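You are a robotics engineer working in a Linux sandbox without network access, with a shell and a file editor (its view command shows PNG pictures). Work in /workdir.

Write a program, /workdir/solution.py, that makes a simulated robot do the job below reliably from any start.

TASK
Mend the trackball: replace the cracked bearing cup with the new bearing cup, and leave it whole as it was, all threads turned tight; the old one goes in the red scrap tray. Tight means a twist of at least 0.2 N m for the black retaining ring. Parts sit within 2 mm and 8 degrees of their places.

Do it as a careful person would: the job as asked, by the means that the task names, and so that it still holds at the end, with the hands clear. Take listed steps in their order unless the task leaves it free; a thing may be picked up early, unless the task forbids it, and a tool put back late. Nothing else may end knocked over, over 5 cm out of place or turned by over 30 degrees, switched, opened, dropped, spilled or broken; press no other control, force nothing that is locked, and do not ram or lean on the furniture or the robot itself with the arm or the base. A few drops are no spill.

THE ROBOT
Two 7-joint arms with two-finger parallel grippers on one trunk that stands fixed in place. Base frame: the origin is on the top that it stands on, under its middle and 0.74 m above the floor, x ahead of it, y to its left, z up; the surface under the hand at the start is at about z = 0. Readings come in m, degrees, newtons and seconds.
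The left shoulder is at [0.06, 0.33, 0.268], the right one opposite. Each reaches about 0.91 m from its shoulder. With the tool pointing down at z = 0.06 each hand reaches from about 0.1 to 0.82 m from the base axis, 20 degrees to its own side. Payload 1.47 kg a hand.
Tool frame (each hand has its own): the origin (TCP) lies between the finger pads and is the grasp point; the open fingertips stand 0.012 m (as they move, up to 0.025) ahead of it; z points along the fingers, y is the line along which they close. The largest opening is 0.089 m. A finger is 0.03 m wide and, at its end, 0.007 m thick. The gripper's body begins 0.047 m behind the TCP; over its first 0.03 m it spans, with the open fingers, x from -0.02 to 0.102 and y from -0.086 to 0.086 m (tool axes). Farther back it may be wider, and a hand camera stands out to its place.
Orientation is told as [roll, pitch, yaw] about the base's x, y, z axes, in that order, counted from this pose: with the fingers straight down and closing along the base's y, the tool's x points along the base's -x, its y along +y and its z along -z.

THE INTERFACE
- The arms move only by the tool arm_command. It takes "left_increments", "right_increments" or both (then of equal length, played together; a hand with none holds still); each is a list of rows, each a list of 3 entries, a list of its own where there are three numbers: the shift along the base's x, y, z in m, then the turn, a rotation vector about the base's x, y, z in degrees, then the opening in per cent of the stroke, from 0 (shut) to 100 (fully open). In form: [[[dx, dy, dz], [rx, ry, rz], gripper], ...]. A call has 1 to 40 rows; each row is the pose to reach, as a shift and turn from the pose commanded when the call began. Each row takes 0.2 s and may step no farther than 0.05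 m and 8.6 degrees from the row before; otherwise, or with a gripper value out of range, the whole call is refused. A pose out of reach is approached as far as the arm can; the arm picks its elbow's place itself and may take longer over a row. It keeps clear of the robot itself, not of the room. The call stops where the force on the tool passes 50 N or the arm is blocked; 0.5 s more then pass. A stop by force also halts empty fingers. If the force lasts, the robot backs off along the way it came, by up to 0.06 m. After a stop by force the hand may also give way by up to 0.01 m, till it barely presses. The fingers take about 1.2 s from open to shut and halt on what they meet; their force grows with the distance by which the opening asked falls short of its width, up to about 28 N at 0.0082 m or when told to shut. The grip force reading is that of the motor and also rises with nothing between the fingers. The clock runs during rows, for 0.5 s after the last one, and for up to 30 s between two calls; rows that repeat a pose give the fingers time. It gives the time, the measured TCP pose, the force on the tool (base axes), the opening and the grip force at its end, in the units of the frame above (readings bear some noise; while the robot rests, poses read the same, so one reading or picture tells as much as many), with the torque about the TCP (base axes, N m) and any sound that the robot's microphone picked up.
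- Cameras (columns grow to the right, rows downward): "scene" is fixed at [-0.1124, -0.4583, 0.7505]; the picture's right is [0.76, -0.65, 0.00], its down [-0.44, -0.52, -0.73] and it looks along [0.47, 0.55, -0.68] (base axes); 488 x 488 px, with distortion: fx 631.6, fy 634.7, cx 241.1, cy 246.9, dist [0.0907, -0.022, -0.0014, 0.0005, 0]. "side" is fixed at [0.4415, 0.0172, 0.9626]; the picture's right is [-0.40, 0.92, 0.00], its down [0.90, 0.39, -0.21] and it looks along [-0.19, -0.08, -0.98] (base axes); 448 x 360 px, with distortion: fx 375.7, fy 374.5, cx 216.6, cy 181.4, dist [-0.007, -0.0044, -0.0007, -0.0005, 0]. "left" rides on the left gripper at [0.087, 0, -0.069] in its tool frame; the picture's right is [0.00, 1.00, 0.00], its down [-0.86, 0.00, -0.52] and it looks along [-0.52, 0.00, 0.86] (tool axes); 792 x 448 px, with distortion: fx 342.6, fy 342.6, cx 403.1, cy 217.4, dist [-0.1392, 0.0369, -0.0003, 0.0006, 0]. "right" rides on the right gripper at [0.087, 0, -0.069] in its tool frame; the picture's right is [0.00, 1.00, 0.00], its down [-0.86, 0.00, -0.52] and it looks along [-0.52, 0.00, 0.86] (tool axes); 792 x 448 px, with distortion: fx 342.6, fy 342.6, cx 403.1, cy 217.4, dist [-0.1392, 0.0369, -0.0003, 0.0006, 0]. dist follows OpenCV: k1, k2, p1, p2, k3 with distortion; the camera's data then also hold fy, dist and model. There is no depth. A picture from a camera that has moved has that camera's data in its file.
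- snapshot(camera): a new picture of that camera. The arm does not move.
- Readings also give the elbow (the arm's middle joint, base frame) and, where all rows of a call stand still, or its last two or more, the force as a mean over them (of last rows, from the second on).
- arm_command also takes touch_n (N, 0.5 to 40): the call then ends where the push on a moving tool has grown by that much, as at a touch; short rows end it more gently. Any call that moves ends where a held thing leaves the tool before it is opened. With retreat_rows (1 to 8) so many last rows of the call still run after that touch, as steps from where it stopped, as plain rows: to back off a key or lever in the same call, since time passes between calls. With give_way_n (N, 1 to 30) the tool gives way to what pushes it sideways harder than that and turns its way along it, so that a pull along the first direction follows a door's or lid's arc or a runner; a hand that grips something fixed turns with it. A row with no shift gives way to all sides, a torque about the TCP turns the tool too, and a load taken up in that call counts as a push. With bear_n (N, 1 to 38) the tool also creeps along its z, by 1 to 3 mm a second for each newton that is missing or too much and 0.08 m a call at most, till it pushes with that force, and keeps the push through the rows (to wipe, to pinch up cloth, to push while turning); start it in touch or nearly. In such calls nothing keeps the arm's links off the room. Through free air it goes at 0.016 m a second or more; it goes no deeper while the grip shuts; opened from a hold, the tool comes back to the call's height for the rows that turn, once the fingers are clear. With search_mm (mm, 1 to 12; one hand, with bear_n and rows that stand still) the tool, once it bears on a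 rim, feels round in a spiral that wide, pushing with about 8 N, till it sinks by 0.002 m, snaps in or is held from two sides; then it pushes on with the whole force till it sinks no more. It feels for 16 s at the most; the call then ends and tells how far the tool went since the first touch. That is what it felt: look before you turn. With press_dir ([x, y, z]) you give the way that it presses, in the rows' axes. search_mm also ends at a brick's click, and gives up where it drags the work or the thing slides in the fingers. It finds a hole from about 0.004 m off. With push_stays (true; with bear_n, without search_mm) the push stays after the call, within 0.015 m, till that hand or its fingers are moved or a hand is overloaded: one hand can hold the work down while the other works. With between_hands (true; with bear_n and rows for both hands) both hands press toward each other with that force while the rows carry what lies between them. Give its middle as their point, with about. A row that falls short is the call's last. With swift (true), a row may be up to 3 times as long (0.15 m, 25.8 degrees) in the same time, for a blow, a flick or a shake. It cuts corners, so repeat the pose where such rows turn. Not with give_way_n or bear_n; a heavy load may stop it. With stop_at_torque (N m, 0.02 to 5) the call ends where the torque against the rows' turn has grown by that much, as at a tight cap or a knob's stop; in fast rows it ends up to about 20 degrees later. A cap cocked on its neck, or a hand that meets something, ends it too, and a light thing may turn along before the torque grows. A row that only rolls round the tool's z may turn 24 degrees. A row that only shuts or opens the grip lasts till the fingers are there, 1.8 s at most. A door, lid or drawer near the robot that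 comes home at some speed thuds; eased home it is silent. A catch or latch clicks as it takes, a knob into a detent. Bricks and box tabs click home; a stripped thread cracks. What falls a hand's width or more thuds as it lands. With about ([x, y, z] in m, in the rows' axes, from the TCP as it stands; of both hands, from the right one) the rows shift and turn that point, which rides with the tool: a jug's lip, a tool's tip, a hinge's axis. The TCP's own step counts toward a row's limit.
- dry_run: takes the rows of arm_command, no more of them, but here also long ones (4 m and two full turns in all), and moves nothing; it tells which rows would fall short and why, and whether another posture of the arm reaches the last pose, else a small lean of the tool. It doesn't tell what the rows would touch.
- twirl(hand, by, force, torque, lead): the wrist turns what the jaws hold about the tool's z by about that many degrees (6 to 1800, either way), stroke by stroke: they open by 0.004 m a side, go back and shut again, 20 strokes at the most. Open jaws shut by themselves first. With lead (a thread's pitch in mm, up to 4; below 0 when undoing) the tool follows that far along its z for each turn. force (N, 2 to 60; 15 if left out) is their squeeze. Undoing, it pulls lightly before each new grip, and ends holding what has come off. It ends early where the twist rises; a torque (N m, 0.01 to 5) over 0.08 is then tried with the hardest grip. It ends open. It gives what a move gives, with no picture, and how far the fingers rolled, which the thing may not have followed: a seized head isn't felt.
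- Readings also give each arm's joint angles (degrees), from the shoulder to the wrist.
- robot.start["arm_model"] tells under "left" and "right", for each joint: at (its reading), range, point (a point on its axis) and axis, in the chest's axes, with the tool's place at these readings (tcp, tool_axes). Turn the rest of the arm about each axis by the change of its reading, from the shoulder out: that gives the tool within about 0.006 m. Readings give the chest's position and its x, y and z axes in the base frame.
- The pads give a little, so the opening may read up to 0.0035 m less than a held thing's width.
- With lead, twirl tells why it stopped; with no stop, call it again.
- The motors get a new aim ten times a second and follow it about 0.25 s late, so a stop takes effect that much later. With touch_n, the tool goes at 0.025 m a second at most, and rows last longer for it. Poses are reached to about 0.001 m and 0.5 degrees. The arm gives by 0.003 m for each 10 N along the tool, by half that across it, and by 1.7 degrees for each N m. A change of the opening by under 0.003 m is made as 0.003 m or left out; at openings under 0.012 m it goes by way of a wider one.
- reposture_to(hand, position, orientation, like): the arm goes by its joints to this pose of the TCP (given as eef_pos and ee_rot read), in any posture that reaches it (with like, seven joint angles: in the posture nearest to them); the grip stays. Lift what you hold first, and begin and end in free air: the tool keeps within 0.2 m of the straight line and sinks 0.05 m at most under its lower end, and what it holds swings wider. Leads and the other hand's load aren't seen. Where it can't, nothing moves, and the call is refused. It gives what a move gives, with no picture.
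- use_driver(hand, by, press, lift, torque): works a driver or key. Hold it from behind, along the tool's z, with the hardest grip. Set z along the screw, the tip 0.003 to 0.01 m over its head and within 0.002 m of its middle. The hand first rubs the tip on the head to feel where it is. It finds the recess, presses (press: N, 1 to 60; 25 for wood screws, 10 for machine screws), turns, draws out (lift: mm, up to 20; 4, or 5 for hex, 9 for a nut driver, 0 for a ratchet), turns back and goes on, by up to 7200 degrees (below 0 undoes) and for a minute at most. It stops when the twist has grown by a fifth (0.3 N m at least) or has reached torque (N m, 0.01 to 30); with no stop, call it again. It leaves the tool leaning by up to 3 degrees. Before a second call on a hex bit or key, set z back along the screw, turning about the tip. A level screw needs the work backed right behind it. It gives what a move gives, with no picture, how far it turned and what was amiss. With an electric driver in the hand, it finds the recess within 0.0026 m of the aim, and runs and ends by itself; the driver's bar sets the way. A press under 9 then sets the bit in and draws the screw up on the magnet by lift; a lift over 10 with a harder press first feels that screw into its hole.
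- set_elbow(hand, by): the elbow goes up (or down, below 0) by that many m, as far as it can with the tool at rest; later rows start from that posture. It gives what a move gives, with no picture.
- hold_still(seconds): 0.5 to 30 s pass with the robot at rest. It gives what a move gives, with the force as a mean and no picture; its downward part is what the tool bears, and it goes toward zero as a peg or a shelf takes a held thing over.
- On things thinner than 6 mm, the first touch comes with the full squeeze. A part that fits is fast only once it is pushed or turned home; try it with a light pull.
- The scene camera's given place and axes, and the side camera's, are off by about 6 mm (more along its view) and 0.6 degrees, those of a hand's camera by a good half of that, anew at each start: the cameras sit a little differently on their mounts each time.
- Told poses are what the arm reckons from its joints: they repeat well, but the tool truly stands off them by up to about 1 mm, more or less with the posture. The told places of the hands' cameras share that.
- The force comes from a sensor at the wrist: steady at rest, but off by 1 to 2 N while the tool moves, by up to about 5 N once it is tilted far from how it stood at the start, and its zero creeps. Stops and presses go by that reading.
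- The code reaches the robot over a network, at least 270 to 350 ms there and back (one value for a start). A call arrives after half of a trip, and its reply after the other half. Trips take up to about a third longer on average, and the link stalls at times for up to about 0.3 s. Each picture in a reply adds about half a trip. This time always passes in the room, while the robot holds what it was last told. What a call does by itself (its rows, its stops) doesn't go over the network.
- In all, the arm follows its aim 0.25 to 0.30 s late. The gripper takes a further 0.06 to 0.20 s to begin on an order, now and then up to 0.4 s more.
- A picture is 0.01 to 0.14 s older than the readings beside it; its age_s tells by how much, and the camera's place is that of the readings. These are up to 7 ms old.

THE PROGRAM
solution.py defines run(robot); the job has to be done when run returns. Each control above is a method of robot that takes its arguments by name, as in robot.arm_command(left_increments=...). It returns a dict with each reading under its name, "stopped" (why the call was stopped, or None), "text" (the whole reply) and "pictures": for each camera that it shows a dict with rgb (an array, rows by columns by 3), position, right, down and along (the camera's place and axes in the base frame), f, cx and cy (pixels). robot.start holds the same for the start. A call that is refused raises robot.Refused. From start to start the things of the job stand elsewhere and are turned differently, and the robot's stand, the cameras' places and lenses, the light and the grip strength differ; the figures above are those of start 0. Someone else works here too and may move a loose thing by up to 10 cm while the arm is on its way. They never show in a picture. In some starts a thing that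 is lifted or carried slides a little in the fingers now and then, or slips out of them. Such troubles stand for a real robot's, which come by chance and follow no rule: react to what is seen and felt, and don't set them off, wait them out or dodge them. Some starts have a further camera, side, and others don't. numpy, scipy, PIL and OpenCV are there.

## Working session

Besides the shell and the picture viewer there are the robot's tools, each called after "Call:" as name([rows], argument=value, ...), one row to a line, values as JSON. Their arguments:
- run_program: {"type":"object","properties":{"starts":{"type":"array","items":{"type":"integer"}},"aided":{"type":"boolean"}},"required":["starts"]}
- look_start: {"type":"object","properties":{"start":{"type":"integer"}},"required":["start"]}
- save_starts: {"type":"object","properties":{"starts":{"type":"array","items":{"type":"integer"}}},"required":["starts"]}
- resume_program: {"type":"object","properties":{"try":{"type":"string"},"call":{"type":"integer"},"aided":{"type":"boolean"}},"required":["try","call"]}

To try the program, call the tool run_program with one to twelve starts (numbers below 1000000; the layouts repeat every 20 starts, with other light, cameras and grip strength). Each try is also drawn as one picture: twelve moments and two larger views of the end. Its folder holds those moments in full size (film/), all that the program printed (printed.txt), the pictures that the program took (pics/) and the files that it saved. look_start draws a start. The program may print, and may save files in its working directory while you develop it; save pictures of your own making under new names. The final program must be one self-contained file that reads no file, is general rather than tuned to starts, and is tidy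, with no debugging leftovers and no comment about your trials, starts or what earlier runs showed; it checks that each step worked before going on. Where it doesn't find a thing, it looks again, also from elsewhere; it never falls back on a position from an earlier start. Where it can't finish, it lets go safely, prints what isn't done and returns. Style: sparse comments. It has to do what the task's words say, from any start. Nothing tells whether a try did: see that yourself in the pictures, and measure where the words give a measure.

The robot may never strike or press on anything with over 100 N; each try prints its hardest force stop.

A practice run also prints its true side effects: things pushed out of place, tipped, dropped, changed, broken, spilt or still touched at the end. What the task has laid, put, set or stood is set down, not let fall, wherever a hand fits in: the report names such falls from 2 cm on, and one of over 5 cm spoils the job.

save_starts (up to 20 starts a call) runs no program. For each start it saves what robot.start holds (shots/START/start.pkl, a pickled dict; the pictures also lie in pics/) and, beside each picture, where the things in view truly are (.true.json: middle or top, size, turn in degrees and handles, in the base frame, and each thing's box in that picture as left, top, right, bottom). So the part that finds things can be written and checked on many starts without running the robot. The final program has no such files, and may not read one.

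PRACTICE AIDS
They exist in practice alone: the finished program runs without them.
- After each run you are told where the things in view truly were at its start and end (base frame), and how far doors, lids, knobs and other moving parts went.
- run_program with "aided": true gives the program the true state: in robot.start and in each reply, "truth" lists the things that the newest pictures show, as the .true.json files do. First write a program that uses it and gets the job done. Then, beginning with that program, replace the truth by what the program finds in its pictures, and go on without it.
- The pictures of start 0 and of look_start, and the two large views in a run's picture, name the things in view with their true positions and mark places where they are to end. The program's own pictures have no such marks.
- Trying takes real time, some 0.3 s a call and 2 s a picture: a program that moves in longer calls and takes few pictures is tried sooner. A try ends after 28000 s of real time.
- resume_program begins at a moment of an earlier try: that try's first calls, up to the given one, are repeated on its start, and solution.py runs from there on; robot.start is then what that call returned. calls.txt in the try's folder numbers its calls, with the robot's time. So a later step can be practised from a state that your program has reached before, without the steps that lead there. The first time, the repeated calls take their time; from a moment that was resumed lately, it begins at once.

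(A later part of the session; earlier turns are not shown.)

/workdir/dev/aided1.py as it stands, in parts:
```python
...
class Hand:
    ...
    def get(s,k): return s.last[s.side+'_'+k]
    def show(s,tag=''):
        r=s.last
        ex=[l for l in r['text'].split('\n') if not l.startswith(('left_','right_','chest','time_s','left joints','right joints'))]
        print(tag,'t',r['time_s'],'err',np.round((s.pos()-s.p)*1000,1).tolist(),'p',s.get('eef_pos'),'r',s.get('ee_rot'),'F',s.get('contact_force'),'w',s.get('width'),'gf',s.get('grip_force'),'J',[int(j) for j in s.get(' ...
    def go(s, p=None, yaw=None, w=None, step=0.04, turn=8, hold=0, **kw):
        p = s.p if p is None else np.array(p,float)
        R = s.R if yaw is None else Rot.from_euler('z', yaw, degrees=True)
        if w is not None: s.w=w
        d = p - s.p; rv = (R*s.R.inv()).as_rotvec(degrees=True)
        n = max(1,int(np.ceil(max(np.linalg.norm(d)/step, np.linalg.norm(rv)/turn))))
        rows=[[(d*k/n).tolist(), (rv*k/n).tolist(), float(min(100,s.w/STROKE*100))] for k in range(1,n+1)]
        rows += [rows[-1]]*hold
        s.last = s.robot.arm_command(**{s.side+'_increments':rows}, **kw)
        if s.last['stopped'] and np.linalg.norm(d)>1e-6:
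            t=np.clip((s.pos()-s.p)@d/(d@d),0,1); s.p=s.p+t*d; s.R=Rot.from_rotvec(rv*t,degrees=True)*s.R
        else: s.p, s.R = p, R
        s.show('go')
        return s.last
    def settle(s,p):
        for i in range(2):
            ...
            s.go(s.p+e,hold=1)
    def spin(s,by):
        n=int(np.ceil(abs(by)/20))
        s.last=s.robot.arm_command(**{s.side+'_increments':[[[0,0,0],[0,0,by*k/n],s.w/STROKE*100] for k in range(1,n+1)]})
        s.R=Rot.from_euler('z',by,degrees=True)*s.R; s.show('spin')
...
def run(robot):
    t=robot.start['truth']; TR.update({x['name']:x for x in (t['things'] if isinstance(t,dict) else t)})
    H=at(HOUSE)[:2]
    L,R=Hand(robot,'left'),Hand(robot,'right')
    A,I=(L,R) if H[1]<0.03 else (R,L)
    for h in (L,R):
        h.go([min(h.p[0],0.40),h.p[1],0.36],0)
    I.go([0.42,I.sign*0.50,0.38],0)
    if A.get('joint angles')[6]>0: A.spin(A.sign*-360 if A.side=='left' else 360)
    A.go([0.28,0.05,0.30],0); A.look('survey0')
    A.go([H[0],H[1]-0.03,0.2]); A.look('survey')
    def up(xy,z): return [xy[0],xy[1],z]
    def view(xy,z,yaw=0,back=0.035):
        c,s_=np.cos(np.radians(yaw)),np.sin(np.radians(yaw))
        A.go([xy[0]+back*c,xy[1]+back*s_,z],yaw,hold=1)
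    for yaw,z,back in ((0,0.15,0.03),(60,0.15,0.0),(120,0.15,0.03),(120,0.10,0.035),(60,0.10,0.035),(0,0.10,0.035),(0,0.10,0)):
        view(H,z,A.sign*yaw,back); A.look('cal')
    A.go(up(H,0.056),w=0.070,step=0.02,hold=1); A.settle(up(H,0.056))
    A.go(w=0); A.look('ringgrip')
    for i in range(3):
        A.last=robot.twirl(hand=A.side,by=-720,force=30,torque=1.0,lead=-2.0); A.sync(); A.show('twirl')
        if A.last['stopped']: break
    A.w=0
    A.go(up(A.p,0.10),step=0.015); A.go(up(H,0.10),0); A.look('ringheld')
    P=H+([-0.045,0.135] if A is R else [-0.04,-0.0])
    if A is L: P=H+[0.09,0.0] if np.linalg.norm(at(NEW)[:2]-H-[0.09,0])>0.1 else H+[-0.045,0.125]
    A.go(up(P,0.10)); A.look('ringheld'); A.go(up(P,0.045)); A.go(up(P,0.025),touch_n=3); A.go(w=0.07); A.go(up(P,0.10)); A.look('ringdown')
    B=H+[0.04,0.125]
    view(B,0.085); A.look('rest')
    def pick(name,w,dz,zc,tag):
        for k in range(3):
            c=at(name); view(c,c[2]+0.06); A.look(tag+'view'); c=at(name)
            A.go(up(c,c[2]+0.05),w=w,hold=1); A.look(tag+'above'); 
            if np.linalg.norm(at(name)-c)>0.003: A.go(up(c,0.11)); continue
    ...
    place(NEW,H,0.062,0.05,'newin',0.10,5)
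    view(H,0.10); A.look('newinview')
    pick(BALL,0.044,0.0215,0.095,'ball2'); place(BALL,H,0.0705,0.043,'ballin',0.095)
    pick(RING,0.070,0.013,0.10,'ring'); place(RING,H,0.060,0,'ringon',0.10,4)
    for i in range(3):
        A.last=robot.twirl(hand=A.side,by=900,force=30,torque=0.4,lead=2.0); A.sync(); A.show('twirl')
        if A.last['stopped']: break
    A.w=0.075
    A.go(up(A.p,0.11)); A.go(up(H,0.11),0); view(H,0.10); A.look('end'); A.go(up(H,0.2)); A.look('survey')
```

```bash
cd /workdir; python3 - <<'EOF'
s=open('dev/aided1.py').read()
s=s.replace("LOG=[]\n","LOG=[]\nOUT=open('out.txt','w',buffering=1)\n_print=print\ndef print(*a): _print(*a,file=OUT)\n")
s=s.replace("        s.show('go')\n","        s.show('go')\n        if 'out of reach' in s.last['text'] or 'stops so far' in s.last['text']: raise RuntimeError(s.last['text'][-300:])\n")
s=s.replace("    def spin(s,by):","""    def unwind(s):
        yaw=s.get('ee_rot')[2]; az=np.degrees(np.arctan2(s.p[1]+0.33,s.p[0]-0.06))
        yaw+=360*round((-(s.get('joint angles')[6]+180-az)-yaw)/360)
        if abs(yaw)>3: s.spin(-yaw)
    def spin(s,by):""")
a=s.index("    A,I=(L,R)"); b=s.index("    A.go([0.28,0.05,0.30]")
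s=s[:a]+"""    A,I=R,L
    for h in (L,R):
        h.go([min(h.p[0],0.40),h.p[1],0.38],0)
    az=np.degrees(np.arctan2(L.p[1]-0.33,L.p[0]-0.06))
    L.go([0.06+0.33*np.cos(1.0),0.33+0.33*np.sin(1.0),0.42],57-az)
    A.unwind()
"""+s[b:]
s=s.replace("A.go(up(A.p,0.10),step=0.015); A.go(up(H,0.10),0)","A.go(up(A.p,0.10),step=0.015); A.unwind(); A.go(up(H,0.10),0)")
s=s.replace("A.go(up(A.p,0.11)); A.go(up(H,0.11),0)","A.go(up(A.p,0.11)); A.unwind(); A.go(up(H,0.11),0)")
s=s.replace("    P=H+([-0.045,0.135] if A is R else [-0.04,-0.0])\n","    P=H+([-0.045,0.135] if H[1]<0.12 else [0.09,0.0])\n")
open('dev/aided1.py','w').write(s)
EOF
cp dev/aided1.py solution.py; grep -n -B3 -A3 "gf 1[0-9]\." runs/010_start6/printed.txt | cut -c1-230
```

```text
153-LOOK k57_ringgrip {'new beari': ([0.295, 0.051, 0.035], -173.0, 0), 'red ball': ([0.295, 0.051, 0.049], -89.0, 2), 'black ret': ([0.249, 0.186, 0.023], 90.0, 0)}
154-go t 237.8 err [0.4, -1.2, -0.1] p [0.2494, 0.1848, 0.0999] r [-0.1, 0.1, 0.0] F [-0.6, 0.0, 0.0] w 0.0585 gf 27.2 J [42, 26, 30, 107, -17, 50, -98] []
155-LOOK k58_ringheld {'new beari': ([0.295, 0.051, 0.035], -173.0, 0), 'red ball': ([0.295, 0.051, 0.049], -89.0, 2), 'black ret': ([0.249, 0.185, 0.086], 90.0, 0)}
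156:go t 240.1 err [0.0, -1.4, -0.2] p [0.295, 0.0486, 0.0998] r [0.0, 0.1, 0.0] F [-0.3, -0.1, -0.6] w 0.0585 gf 15.4 J [25, 7, 32, 132, -6, 41, -117] []
157-go t 241.6 err [-0.1, -0.8, -0.7] p [0.2949, 0.0492, 0.0773] r [-0.1, 0.1, 0.0] F [-0.7, -0.1, -0.2] w 0.0585 gf 27.6 J [26, 11, 32, 132, -9, 38, -114] []
158-go t 242.9 err [-0.1, -0.5, -0.1] p [0.295, 0.0503, 0.0786] r [-0.1, 0.1, 0.0] F [-0.5, -0.2, 0.1] w 0.0585 gf 27.1 J [26, 11, 32, 132, -9, 38, -114] []
159-LOOK k59_ringonover {'new beari': ([0.295, 0.051, 0.035], -173.0, 0), 'red ball': ([0.295, 0.051, 0.049], -89.0, 2), 'black ret': ([0.295, 0.05, 0.065], 90.0, 0), 'cracked b': ([0.269, -0.093, 0.025], -90.0, 0)}
```

Call:
run_program(starts=[7,10,12,17,14,9], aided=true)

```text
start 7: the program crashed; ended at 191 s after 115 calls; force stops 0; side effects: none; picture: runs/012_start7/film.png
truly, at the start (base frame, m): new bearing cup middle [0.314, -0.121, 0.021], turned 137.0 degrees; red ball middle [0.245, 0.0, 0.049], turned -90.0 degrees; black retaining ring middle [0.245, 0.0, 0.043], turned -90.0 degrees; scrap tray top [0.2, -0.205, 0.014], turned -90.0 degrees; leaflet middle [0.517, -0.035, 0.133], turned -84.0 degrees; trackball housing middle [0.245, 0.0, 0.024], turned -90.0 degrees; blue kit board middle [0.255, 0.0, 0.009], turned -90.0 degrees; red scrap tray middle [0.2, -0.205, 0.019], turned -90.0 degrees
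truly, at the end (base frame, m): new bearing cup middle [0.245, 0.0, 0.035], turned 137.0 degrees; red ball middle [0.285, 0.125, 0.029], turned -90.0 degrees; black retaining ring middle [0.201, 0.135, 0.023], turned 90.0 degrees; cracked bearing cup middle [0.2, -0.205, 0.025], turned -90.0 degrees; scrap tray top [0.2, -0.205, 0.014], turned -90.0 degrees; trackball housing middle [0.245, 0.0, 0.024], turned -90.0 degrees; blue kit board middle [0.255, 0.0, 0.009], turned -90.0 degrees; leaflet middle [0.517, -0.035, 0.133], turned -84.0 degrees; red scrap tray middle [0.2, -0.205, 0.019], turned -90.0 degrees
Traceback (most recent call last):
  File "solution.py", line 124, in run
    pick(BALL,0.044,0.0215,0.095,'ball2'); place(BALL,H,0.0705,0.043,'ballin',0.095)
    ~~~~^^^^^^^^^^^^^^^^^^^^^^^^^^^^^^^^^
  File "solution.py", line 99, in pick
    A.go(up(c,c[2]+0.05),w=w,hold=1); A.look(tag+'above');
    ~~~~^^^^^^^^^^^^^^^^^^^^^^^^^^^^
  File "solution.py", line 36, in go
    if 'out of reach' in s.last['text'] or 'stops so far' in s.last['text']: raise RuntimeError(s.last['text'][-300:])
                                                                             ^^^^^^^^^^^^^^^^^^^^^^^^^^^^^^^^^^^^^^^^^
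RuntimeError: f reach, approached as far as the arm can: row 1 (row 1: joint 1 at its end (1 is at the shoulder); short by 0.024 m and 0.0 degrees)
right joints allow a turn about the tool's z of: [250.0, -100.0]
chest position: [0.0001, -0.0, 0.268]
chest axes: [[1.0, 0.0, 0.0], [0.0, 1.0, 0.0], [0.0, 0.0, 1.0]]

start 10: the program crashed; ended at 14 s after 10 calls; force stops 0; side effects: none; picture: runs/012_start10/film.png
truly, at the start (base frame, m): new bearing cup middle [0.321, -0.019, 0.021], turned -53.0 degrees; red ball middle [0.245, 0.2, 0.049], turned -90.0 degrees; black retaining ring middle [0.245, 0.2, 0.043], turned -90.0 degrees; scrap tray top [0.2, -0.005, 0.014], turned -90.0 degrees; leaflet middle [0.54, 0.223, 0.133], turned -91.0 degrees; red scrap tray middle [0.2, -0.005, 0.019], turned -90.0 degrees; trackball housing middle [0.245, 0.2, 0.024], turned -90.0 degrees; blue kit board middle [0.255, 0.2, 0.009], turned -90.0 degrees
truly, at the end (base frame, m): new bearing cup middle [0.321, -0.019, 0.021], turned -53.0 degrees; red ball middle [0.245, 0.2, 0.049], turned -90.0 degrees; black retaining ring middle [0.245, 0.2, 0.043], turned -90.0 degrees; cracked bearing cup middle [0.245, 0.2, 0.035], turned -90.0 degrees; scrap tray top [0.2, -0.005, 0.014], turned -90.0 degrees; trackball housing middle [0.245, 0.2, 0.024], turned -90.0 degrees; blue kit board middle [0.255, 0.2, 0.009], turned -90.0 degrees; red scrap tray middle [0.2, -0.005, 0.019], turned -90.0 degrees; leaflet middle [0.54, 0.223, 0.133], turned -91.0 degrees
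Traceback (most recent call last):
  File "solution.py", line 83, in run
    view(H,z,A.sign*yaw,back); A.look('cal')
    ~~~~^^^^^^^^^^^^^^^^^^^^^
  File "solution.py", line 81, in view
    A.go([xy[0]+back*c,xy[1]+back*s_,z],yaw,hold=1)
    ~~~~^^^^^^^^^^^^^^^^^^^^^^^^^^^^^^^^^^^^^^^^^^^
  File "solution.py", line 36, in go
    if 'out of reach' in s.last['text'] or 'stops so far' in s.last['text']: raise RuntimeError(s.last['text'][-300:])
                                                                             ^^^^^^^^^^^^^^^^^^^^^^^^^^^^^^^^^^^^^^^^^
RuntimeError: d out of reach, approached as far as the arm can: row 4 (row 4: the arm would meet the other arm; short by 0.002 m and 4.0 degrees)
right joints allow a turn about the tool's z of: [270.0, -120.0]
chest position: [-0.0, -0.0003, 0.2681]
chest axes: [[1.0, 0.0, 0.0], [0.0, 1.0, 0.0], [0.0, 0.0, 1.0]]

start 12: the program crashed; ended at 86 s after 30 calls; force stops 0; side effects: tb ring is still touched; picture: runs/012_start12/film.png
truly, at the start (base frame, m): new bearing cup middle [0.357, 0.034, 0.021], turned 155.0 degrees; red ball middle [0.245, 0.1, 0.049], turned -90.0 degrees; black retaining ring middle [0.245, 0.1, 0.043], turned -90.0 degrees; scrap tray top [0.235, -0.1, 0.014], turned -63.0 degrees; leaflet middle [0.516, 0.083, 0.133], turned -87.0 degrees; red scrap tray middle [0.235, -0.1, 0.019], turned -63.0 degrees; trackball housing middle [0.245, 0.1, 0.024], turned -90.0 degrees; blue kit board middle [0.255, 0.1, 0.009], turned -90.0 degrees
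truly, at the end (base frame, m): new bearing cup middle [0.357, 0.034, 0.021], turned 155.0 degrees; red ball middle [0.245, 0.1, 0.049], turned -89.0 degrees; black retaining ring middle [0.203, 0.224, 0.087], turned 90.0 degrees; cracked bearing cup middle [0.245, 0.1, 0.035], turned -89.0 degrees; scrap tray top [0.235, -0.1, 0.014], turned -63.0 degrees; trackball housing middle [0.245, 0.1, 0.024], turned -89.0 degrees; blue kit board middle [0.255, 0.1, 0.009], turned -90.0 degrees; leaflet middle [0.516, 0.083, 0.133], turned -87.0 degrees; red scrap tray middle [0.235, -0.1, 0.019], turned -63.0 degrees
Traceback (most recent call last):
  File "solution.py", line 93, in run
    A.go(up(P,0.10)); A.look('ringheld'); A.go(up(P,0.045)); A.go(up(P,0.025),touch_n=3); A.go(w=0.07); A.go(up(P,0.10)); A.look('ringdown')
    ~~~~^^^^^^^^^^^^
  File "solution.py", line 36, in go
    if 'out of reach' in s.last['text'] or 'stops so far' in s.last['text']: raise RuntimeError(s.last['text'][-300:])
                                                                             ^^^^^^^^^^^^^^^^^^^^^^^^^^^^^^^^^^^^^^^^^
RuntimeError: t of reach, approached as far as the arm can: row 4 (row 4: the arm would meet the other arm; short by 0.012 m and 0.0 degrees)
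right joints allow a turn about the tool's z of: [50.0, -100.0]
chest position: [0.0001, -0.0, 0.268]
chest axes: [[1.0, 0.0001, 0.0], [-0.0001, 1.0, 0.0], [0.0, 0.0, 1.0]]

start 17: the program ran to its end; ended at 281 s after 151 calls; force stops 0; side effects: none; picture: runs/012_start17/film.png
truly, at the start (base frame, m): new bearing cup middle [0.417, -0.129, 0.021], turned 38.0 degrees; red ball middle [0.295, 0.0, 0.049], turned -90.0 degrees; black retaining ring middle [0.295, 0.0, 0.043], turned -90.0 degrees; cracked bearing cup middle [0.295, 0.0, 0.035], turned -90.0 degrees; scrap tray top [0.25, -0.205, 0.014], turned -90.0 degrees; trackball housing middle [0.295, 0.0, 0.024], turned -90.0 degrees; leaflet middle [0.58, -0.021, 0.133], turned -85.0 degrees; blue kit board middle [0.305, 0.0, 0.009], turned -90.0 degrees; red scrap tray middle [0.25, -0.205, 0.019], turned -90.0 degrees
truly, at the end (base frame, m): new bearing cup middle [0.295, 0.0, 0.035], turned 37.0 degrees; red ball middle [0.295, 0.0, 0.049], turned -90.0 degrees; black retaining ring middle [0.295, 0.0, 0.043], turned -92.0 degrees; cracked bearing cup middle [0.25, -0.205, 0.025], turned -89.0 degrees; scrap tray top [0.25, -0.205, 0.014], turned -90.0 degrees; trackball housing middle [0.295, 0.0, 0.024], turned -91.0 degrees; blue kit board middle [0.305, 0.0, 0.009], turned -90.0 degrees; red scrap tray middle [0.25, -0.205, 0.019], turned -90.0 degrees; leaflet middle [0.58, -0.021, 0.133], turned -85.0 degrees

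start 14: the program ran to its end; ended at 277 s after 153 calls; force stops 0; side effects: none; picture: runs/012_start14/film.png
truly, at the start (base frame, m): new bearing cup middle [0.39, 0.106, 0.021], turned 145.0 degrees; red ball middle [0.295, 0.1, 0.049], turned -90.0 degrees; black retaining ring middle [0.295, 0.1, 0.043], turned -90.0 degrees; scrap tray top [0.25, -0.105, 0.014], turned -90.0 degrees; leaflet middle [0.583, 0.131, 0.133], turned -93.0 degrees; red scrap tray middle [0.25, -0.105, 0.019], turned -90.0 degrees; trackball housing middle [0.295, 0.1, 0.024], turned -90.0 degrees; blue kit board middle [0.305, 0.1, 0.009], turned -90.0 degrees
truly, at the end (base frame, m): new bearing cup middle [0.295, 0.1, 0.035], turned 145.0 degrees; red ball middle [0.295, 0.1, 0.049], turned -90.0 degrees; black retaining ring middle [0.295, 0.1, 0.043], turned -91.0 degrees; cracked bearing cup middle [0.25, -0.106, 0.025], turned -89.0 degrees; scrap tray top [0.25, -0.105, 0.014], turned -90.0 degrees; trackball housing middle [0.295, 0.1, 0.024], turned -90.0 degrees; blue kit board middle [0.305, 0.1, 0.009], turned -90.0 degrees; red scrap tray middle [0.25, -0.105, 0.019], turned -90.0 degrees; leaflet middle [0.583, 0.131, 0.133], turned -93.0 degrees; second keyboard half middle [0.248, 0.737, 0.021], turned -90.0 degrees

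start 9: the program ran to its end; ended at 283 s after 149 calls; force stops 0; side effects: none; picture: runs/012_start9/film.png
truly, at the start (base frame, m): new bearing cup middle [0.385, -0.058, 0.021], turned -106.0 degrees; red ball middle [0.295, 0.05, 0.049], turned -90.0 degrees; black retaining ring middle [0.295, 0.05, 0.043], turned -90.0 degrees; scrap tray top [0.25, -0.082, 0.014], turned -167.0 degrees; leaflet middle [0.598, 0.07, 0.133], turned -91.0 degrees; trackball housing middle [0.295, 0.05, 0.024], turned -90.0 degrees; blue kit board middle [0.305, 0.05, 0.009], turned -90.0 degrees; red scrap tray middle [0.25, -0.082, 0.019], turned -167.0 degrees
truly, at the end (base frame, m): new bearing cup middle [0.295, 0.05, 0.035], turned -107.0 degrees; red ball middle [0.295, 0.05, 0.049], turned -91.0 degrees; black retaining ring middle [0.295, 0.05, 0.043], turned -91.0 degrees; cracked bearing cup middle [0.251, -0.081, 0.025], turned -89.0 degrees; scrap tray top [0.25, -0.082, 0.014], turned -167.0 degrees; trackball housing middle [0.295, 0.05, 0.024], turned -91.0 degrees; blue kit board middle [0.305, 0.05, 0.009], turned -90.0 degrees; red scrap tray middle [0.25, -0.082, 0.019], turned -167.0 degrees; leaflet middle [0.598, 0.07, 0.133], turned -91.0 degrees; second keyboard half middle [0.248, 0.687, 0.021], turned -90.0 degrees
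```

```bash
cd /workdir && ls && ls dev runs && cat dev/aided1.py
```

```text
dev
pics
runs
shots
solution.py
start0
v
dev:
aided1.py
lib0.py
mont.py

runs:
002_start0
003_start0
004_start0
005_start0
006_start0
007_start0
008_start0
009_start10
009_start12
009_start6
009_start7
010_start10
010_start6
010_start7
011_start0
012_start10
012_start12
012_start14
012_start17
012_start7
012_start9
import numpy as np, cv2, json
from scipy.spatial.transform import Rotation as Rot
STROKE=0.0888
def tip(w): return 0.012+np.sqrt(0.055**2-(0.035465-(STROKE-w)/2)**2)-0.042039
LOG=[]
OUT=open('out.txt','w',buffering=1)
_print=print
def print(*a): _print(*a,file=OUT)
class Hand:
    def __init__(s, robot, side):
        s.robot, s.side = robot, side
        s.sign = 1 if side=='left' else -1
        s.last = robot.start
        s.sync(); s.w=STROKE
    def sync(s):
        s.p = s.pos(); s.R = Rot.from_euler('xyz', s.get('ee_rot'), degrees=True)
    def pos(s): return np.array(s.get('eef_pos'), float)
    def get(s,k): return s.last[s.side+'_'+k]
    def show(s,tag=''):
        r=s.last
        ex=[l for l in r['text'].split('\n') if not l.startswith(('left_','right_','chest','time_s','left joints','right joints'))]
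        print(tag,'t',r['time_s'],'err',np.round((s.pos()-s.p)*1000,1).tolist(),'p',s.get('eef_pos'),'r',s.get('ee_rot'),'F',s.get('contact_force'),'w',s.get('width'),'gf',s.get('grip_force'),'J',[int(j) for j in s.get('joint angles')],[e[:110] for e in ex])
    def go(s, p=None, yaw=None, w=None, step=0.04, turn=8, hold=0, **kw):
        p = s.p if p is None else np.array(p,float)
        R = s.R if yaw is None else Rot.from_euler('z', yaw, degrees=True)
        if w is not None: s.w=w
        d = p - s.p; rv = (R*s.R.inv()).as_rotvec(degrees=True)
        n = max(1,int(np.ceil(max(np.linalg.norm(d)/step, np.linalg.norm(rv)/turn))))
        rows=[[(d*k/n).tolist(), (rv*k/n).tolist(), float(min(100,s.w/STROKE*100))] for k in range(1,n+1)]
        rows += [rows[-1]]*hold
        s.last = s.robot.arm_command(**{s.side+'_increments':rows}, **kw)
        if s.last['stopped'] and np.linalg.norm(d)>1e-6:
            t=np.clip((s.pos()-s.p)@d/(d@d),0,1); s.p=s.p+t*d; s.R=Rot.from_rotvec(rv*t,degrees=True)*s.R
        else: s.p, s.R = p, R
        s.show('go')
        if 'out of reach' in s.last['text'] or 'stops so far' in s.last['text']: raise RuntimeError(s.last['text'][-300:])
        return s.last
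    def settle(s,p):
        for i in range(2):
            e=np.array(p)-s.pos(); 
            if np.linalg.norm(e[:2])<0.0004: break
            s.go(s.p+e,hold=1)
    def unwind(s):
        yaw=s.get('ee_rot')[2]; az=np.degrees(np.arctan2(s.p[1]+0.33,s.p[0]-0.06))
        yaw+=360*round((-(s.get('joint angles')[6]+180-az)-yaw)/360)
        if abs(yaw)>3: s.spin(-yaw)
    def spin(s,by):
        n=int(np.ceil(abs(by)/20))
        s.last=s.robot.arm_command(**{s.side+'_increments':[[[0,0,0],[0,0,by*k/n],s.w/STROKE*100] for k in range(1,n+1)]})
        s.R=Rot.from_euler('z',by,degrees=True)*s.R; s.show('spin')
    def look(s,tag):
        r = s.robot.snapshot(camera=s.side)
        t=r['truth']; t=t['things'] if isinstance(t,dict) else t
        T={x['name']:x for x in t}
        TR.update(T)
        p=r['pictures'][s.side]
        name=f'k{len(LOG):02d}_{tag}'
        cv2.imwrite(name+'.png',p['rgb'][:,:,::-1])
        LOG.append(dict(name=name,tag=tag,side=s.side,pos=s.get('eef_pos'),rot=s.get('ee_rot'),width=s.get('width'),cam={k:(np.asarray(v).tolist()) for k,v in p.items() if k!='rgb'},truth=T))
        json.dump(LOG,open('log.json','w'))
        print('LOOK',name,{n[:9]:(T[n]['centre'],T[n]['yaw'],T[n]['tilt']) for n in T if n in (RING,BALL,OLD,NEW)})
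        return T
RING,BALL,OLD,NEW,TRAY,HOUSE='black retaining ring','red ball','cracked bearing cup','new bearing cup','red scrap tray','trackball housing'
TR={}
def at(n): return np.array(TR[n]['centre'])
def run(robot):
    t=robot.start['truth']; TR.update({x['name']:x for x in (t['things'] if isinstance(t,dict) else t)})
    H=at(HOUSE)[:2]
    L,R=Hand(robot,'left'),Hand(robot,'right')
    A,I=R,L
    for h in (L,R):
        h.go([min(h.p[0],0.40),h.p[1],0.38],0)
    az=np.degrees(np.arctan2(L.p[1]-0.33,L.p[0]-0.06))
    L.go([0.06+0.33*np.cos(1.0),0.33+0.33*np.sin(1.0),0.42],57-az)
    A.unwind()
    A.go([0.28,0.05,0.30],0); A.look('survey0')
    A.go([H[0],H[1]-0.03,0.2]); A.look('survey')
    def up(xy,z): return [xy[0],xy[1],z]
    def view(xy,z,yaw=0,back=0.035):
        c,s_=np.cos(np.radians(yaw)),np.sin(np.radians(yaw))
        A.go([xy[0]+back*c,xy[1]+back*s_,z],yaw,hold=1)
    for yaw,z,back in ((0,0.15,0.03),(60,0.15,0.0),(120,0.15,0.03),(120,0.10,0.035),(60,0.10,0.035),(0,0.10,0.035),(0,0.10,0)):
        view(H,z,A.sign*yaw,back); A.look('cal')
    A.go(up(H,0.056),w=0.070,step=0.02,hold=1); A.settle(up(H,0.056))
    A.go(w=0); A.look('ringgrip')
    for i in range(3):
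        A.last=robot.twirl(hand=A.side,by=-720,force=30,torque=1.0,lead=-2.0); A.sync(); A.show('twirl')
        if A.last['stopped']: break
    A.w=0
    A.go(up(A.p,0.10),step=0.015); A.unwind(); A.go(up(H,0.10),0); A.look('ringheld')
    P=H+([-0.045,0.135] if H[1]<0.12 else [0.09,0.0])
    if A is L: P=H+[0.09,0.0] if np.linalg.norm(at(NEW)[:2]-H-[0.09,0])>0.1 else H+[-0.045,0.125]
    A.go(up(P,0.10)); A.look('ringheld'); A.go(up(P,0.045)); A.go(up(P,0.025),touch_n=3); A.go(w=0.07); A.go(up(P,0.10)); A.look('ringdown')
    B=H+[0.04,0.125]
    view(B,0.085); A.look('rest')
    def pick(name,w,dz,zc,tag):
        for k in range(3):
            c=at(name); view(c,c[2]+0.06); A.look(tag+'view'); c=at(name)
            A.go(up(c,c[2]+0.05),w=w,hold=1); A.look(tag+'above'); 
            if np.linalg.norm(at(name)-c)>0.003: A.go(up(c,0.11)); continue
            A.go(up(c,c[2]+dz),touch_n=5); A.settle(up(c,A.p[2])); A.look(tag+'around')
            if np.linalg.norm(at(name)-c)>0.003: A.go(up(c,0.11)); continue
            A.go(w=0); A.look(tag+'grip')
            if A.get('width')<0.02: A.go(up(c,0.11),w=w); continue
            A.go(up(c,zc),step=0.015); A.look(tag+'held'); return
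    def place(name,xy,z,w,tag,zc,tn=3):
        A.go(up(xy,zc)); A.go(up(xy,z+0.018),step=0.02,hold=1); A.settle(up(xy,z+0.018)); A.look(tag+'over')
        A.go(up(xy,z-0.008),touch_n=tn)
        if tn>3:
            A.go(bear_n=6,hold=4); A.sync(); A.look(tag+'seated')
        if w:
            A.go(w=w); A.go(up(xy,0.11),step=0.025); A.look(tag+'done')
    A.go(up(A.p,0.11))
    pick(BALL,0.042,0.0215,0.095,'ball'); place(BALL,B,0.0505,0.044,'ballrest',0.095)
    view(at(TRAY),0.12); A.look('tray')
    pick(OLD,0.050,0.0275,0.10,'old'); place(OLD,at(TRAY),0.052,0.05,'oldtray',0.10)
    view(H,0.10); A.look('empty'); A.go(up(H,0.2)); A.look('survey')
    A.go(up(at(NEW),0.11))
    pick(NEW,0.052,0.0275,0.10,'new')
    if TR[NEW]['tilt']>8:
        Q=H+[0.09,-0.0]; place(NEW,Q,0.052,0.056,'newflat',0.10); pick(NEW,0.052,0.0275,0.10,'new')
    place(NEW,H,0.062,0.05,'newin',0.10,5)
    view(H,0.10); A.look('newinview')
    pick(BALL,0.044,0.0215,0.095,'ball2'); place(BALL,H,0.0705,0.043,'ballin',0.095)
    pick(RING,0.070,0.013,0.10,'ring'); place(RING,H,0.060,0,'ringon',0.10,4)
    for i in range(3):
        A.last=robot.twirl(hand=A.side,by=900,force=30,torque=0.4,lead=2.0); A.sync(); A.show('twirl')
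        if A.last['stopped']: break
    A.w=0.075
    A.go(up(A.p,0.11)); A.unwind(); A.go(up(H,0.11),0); view(H,0.10); A.look('end'); A.go(up(H,0.2)); A.look('survey')
```

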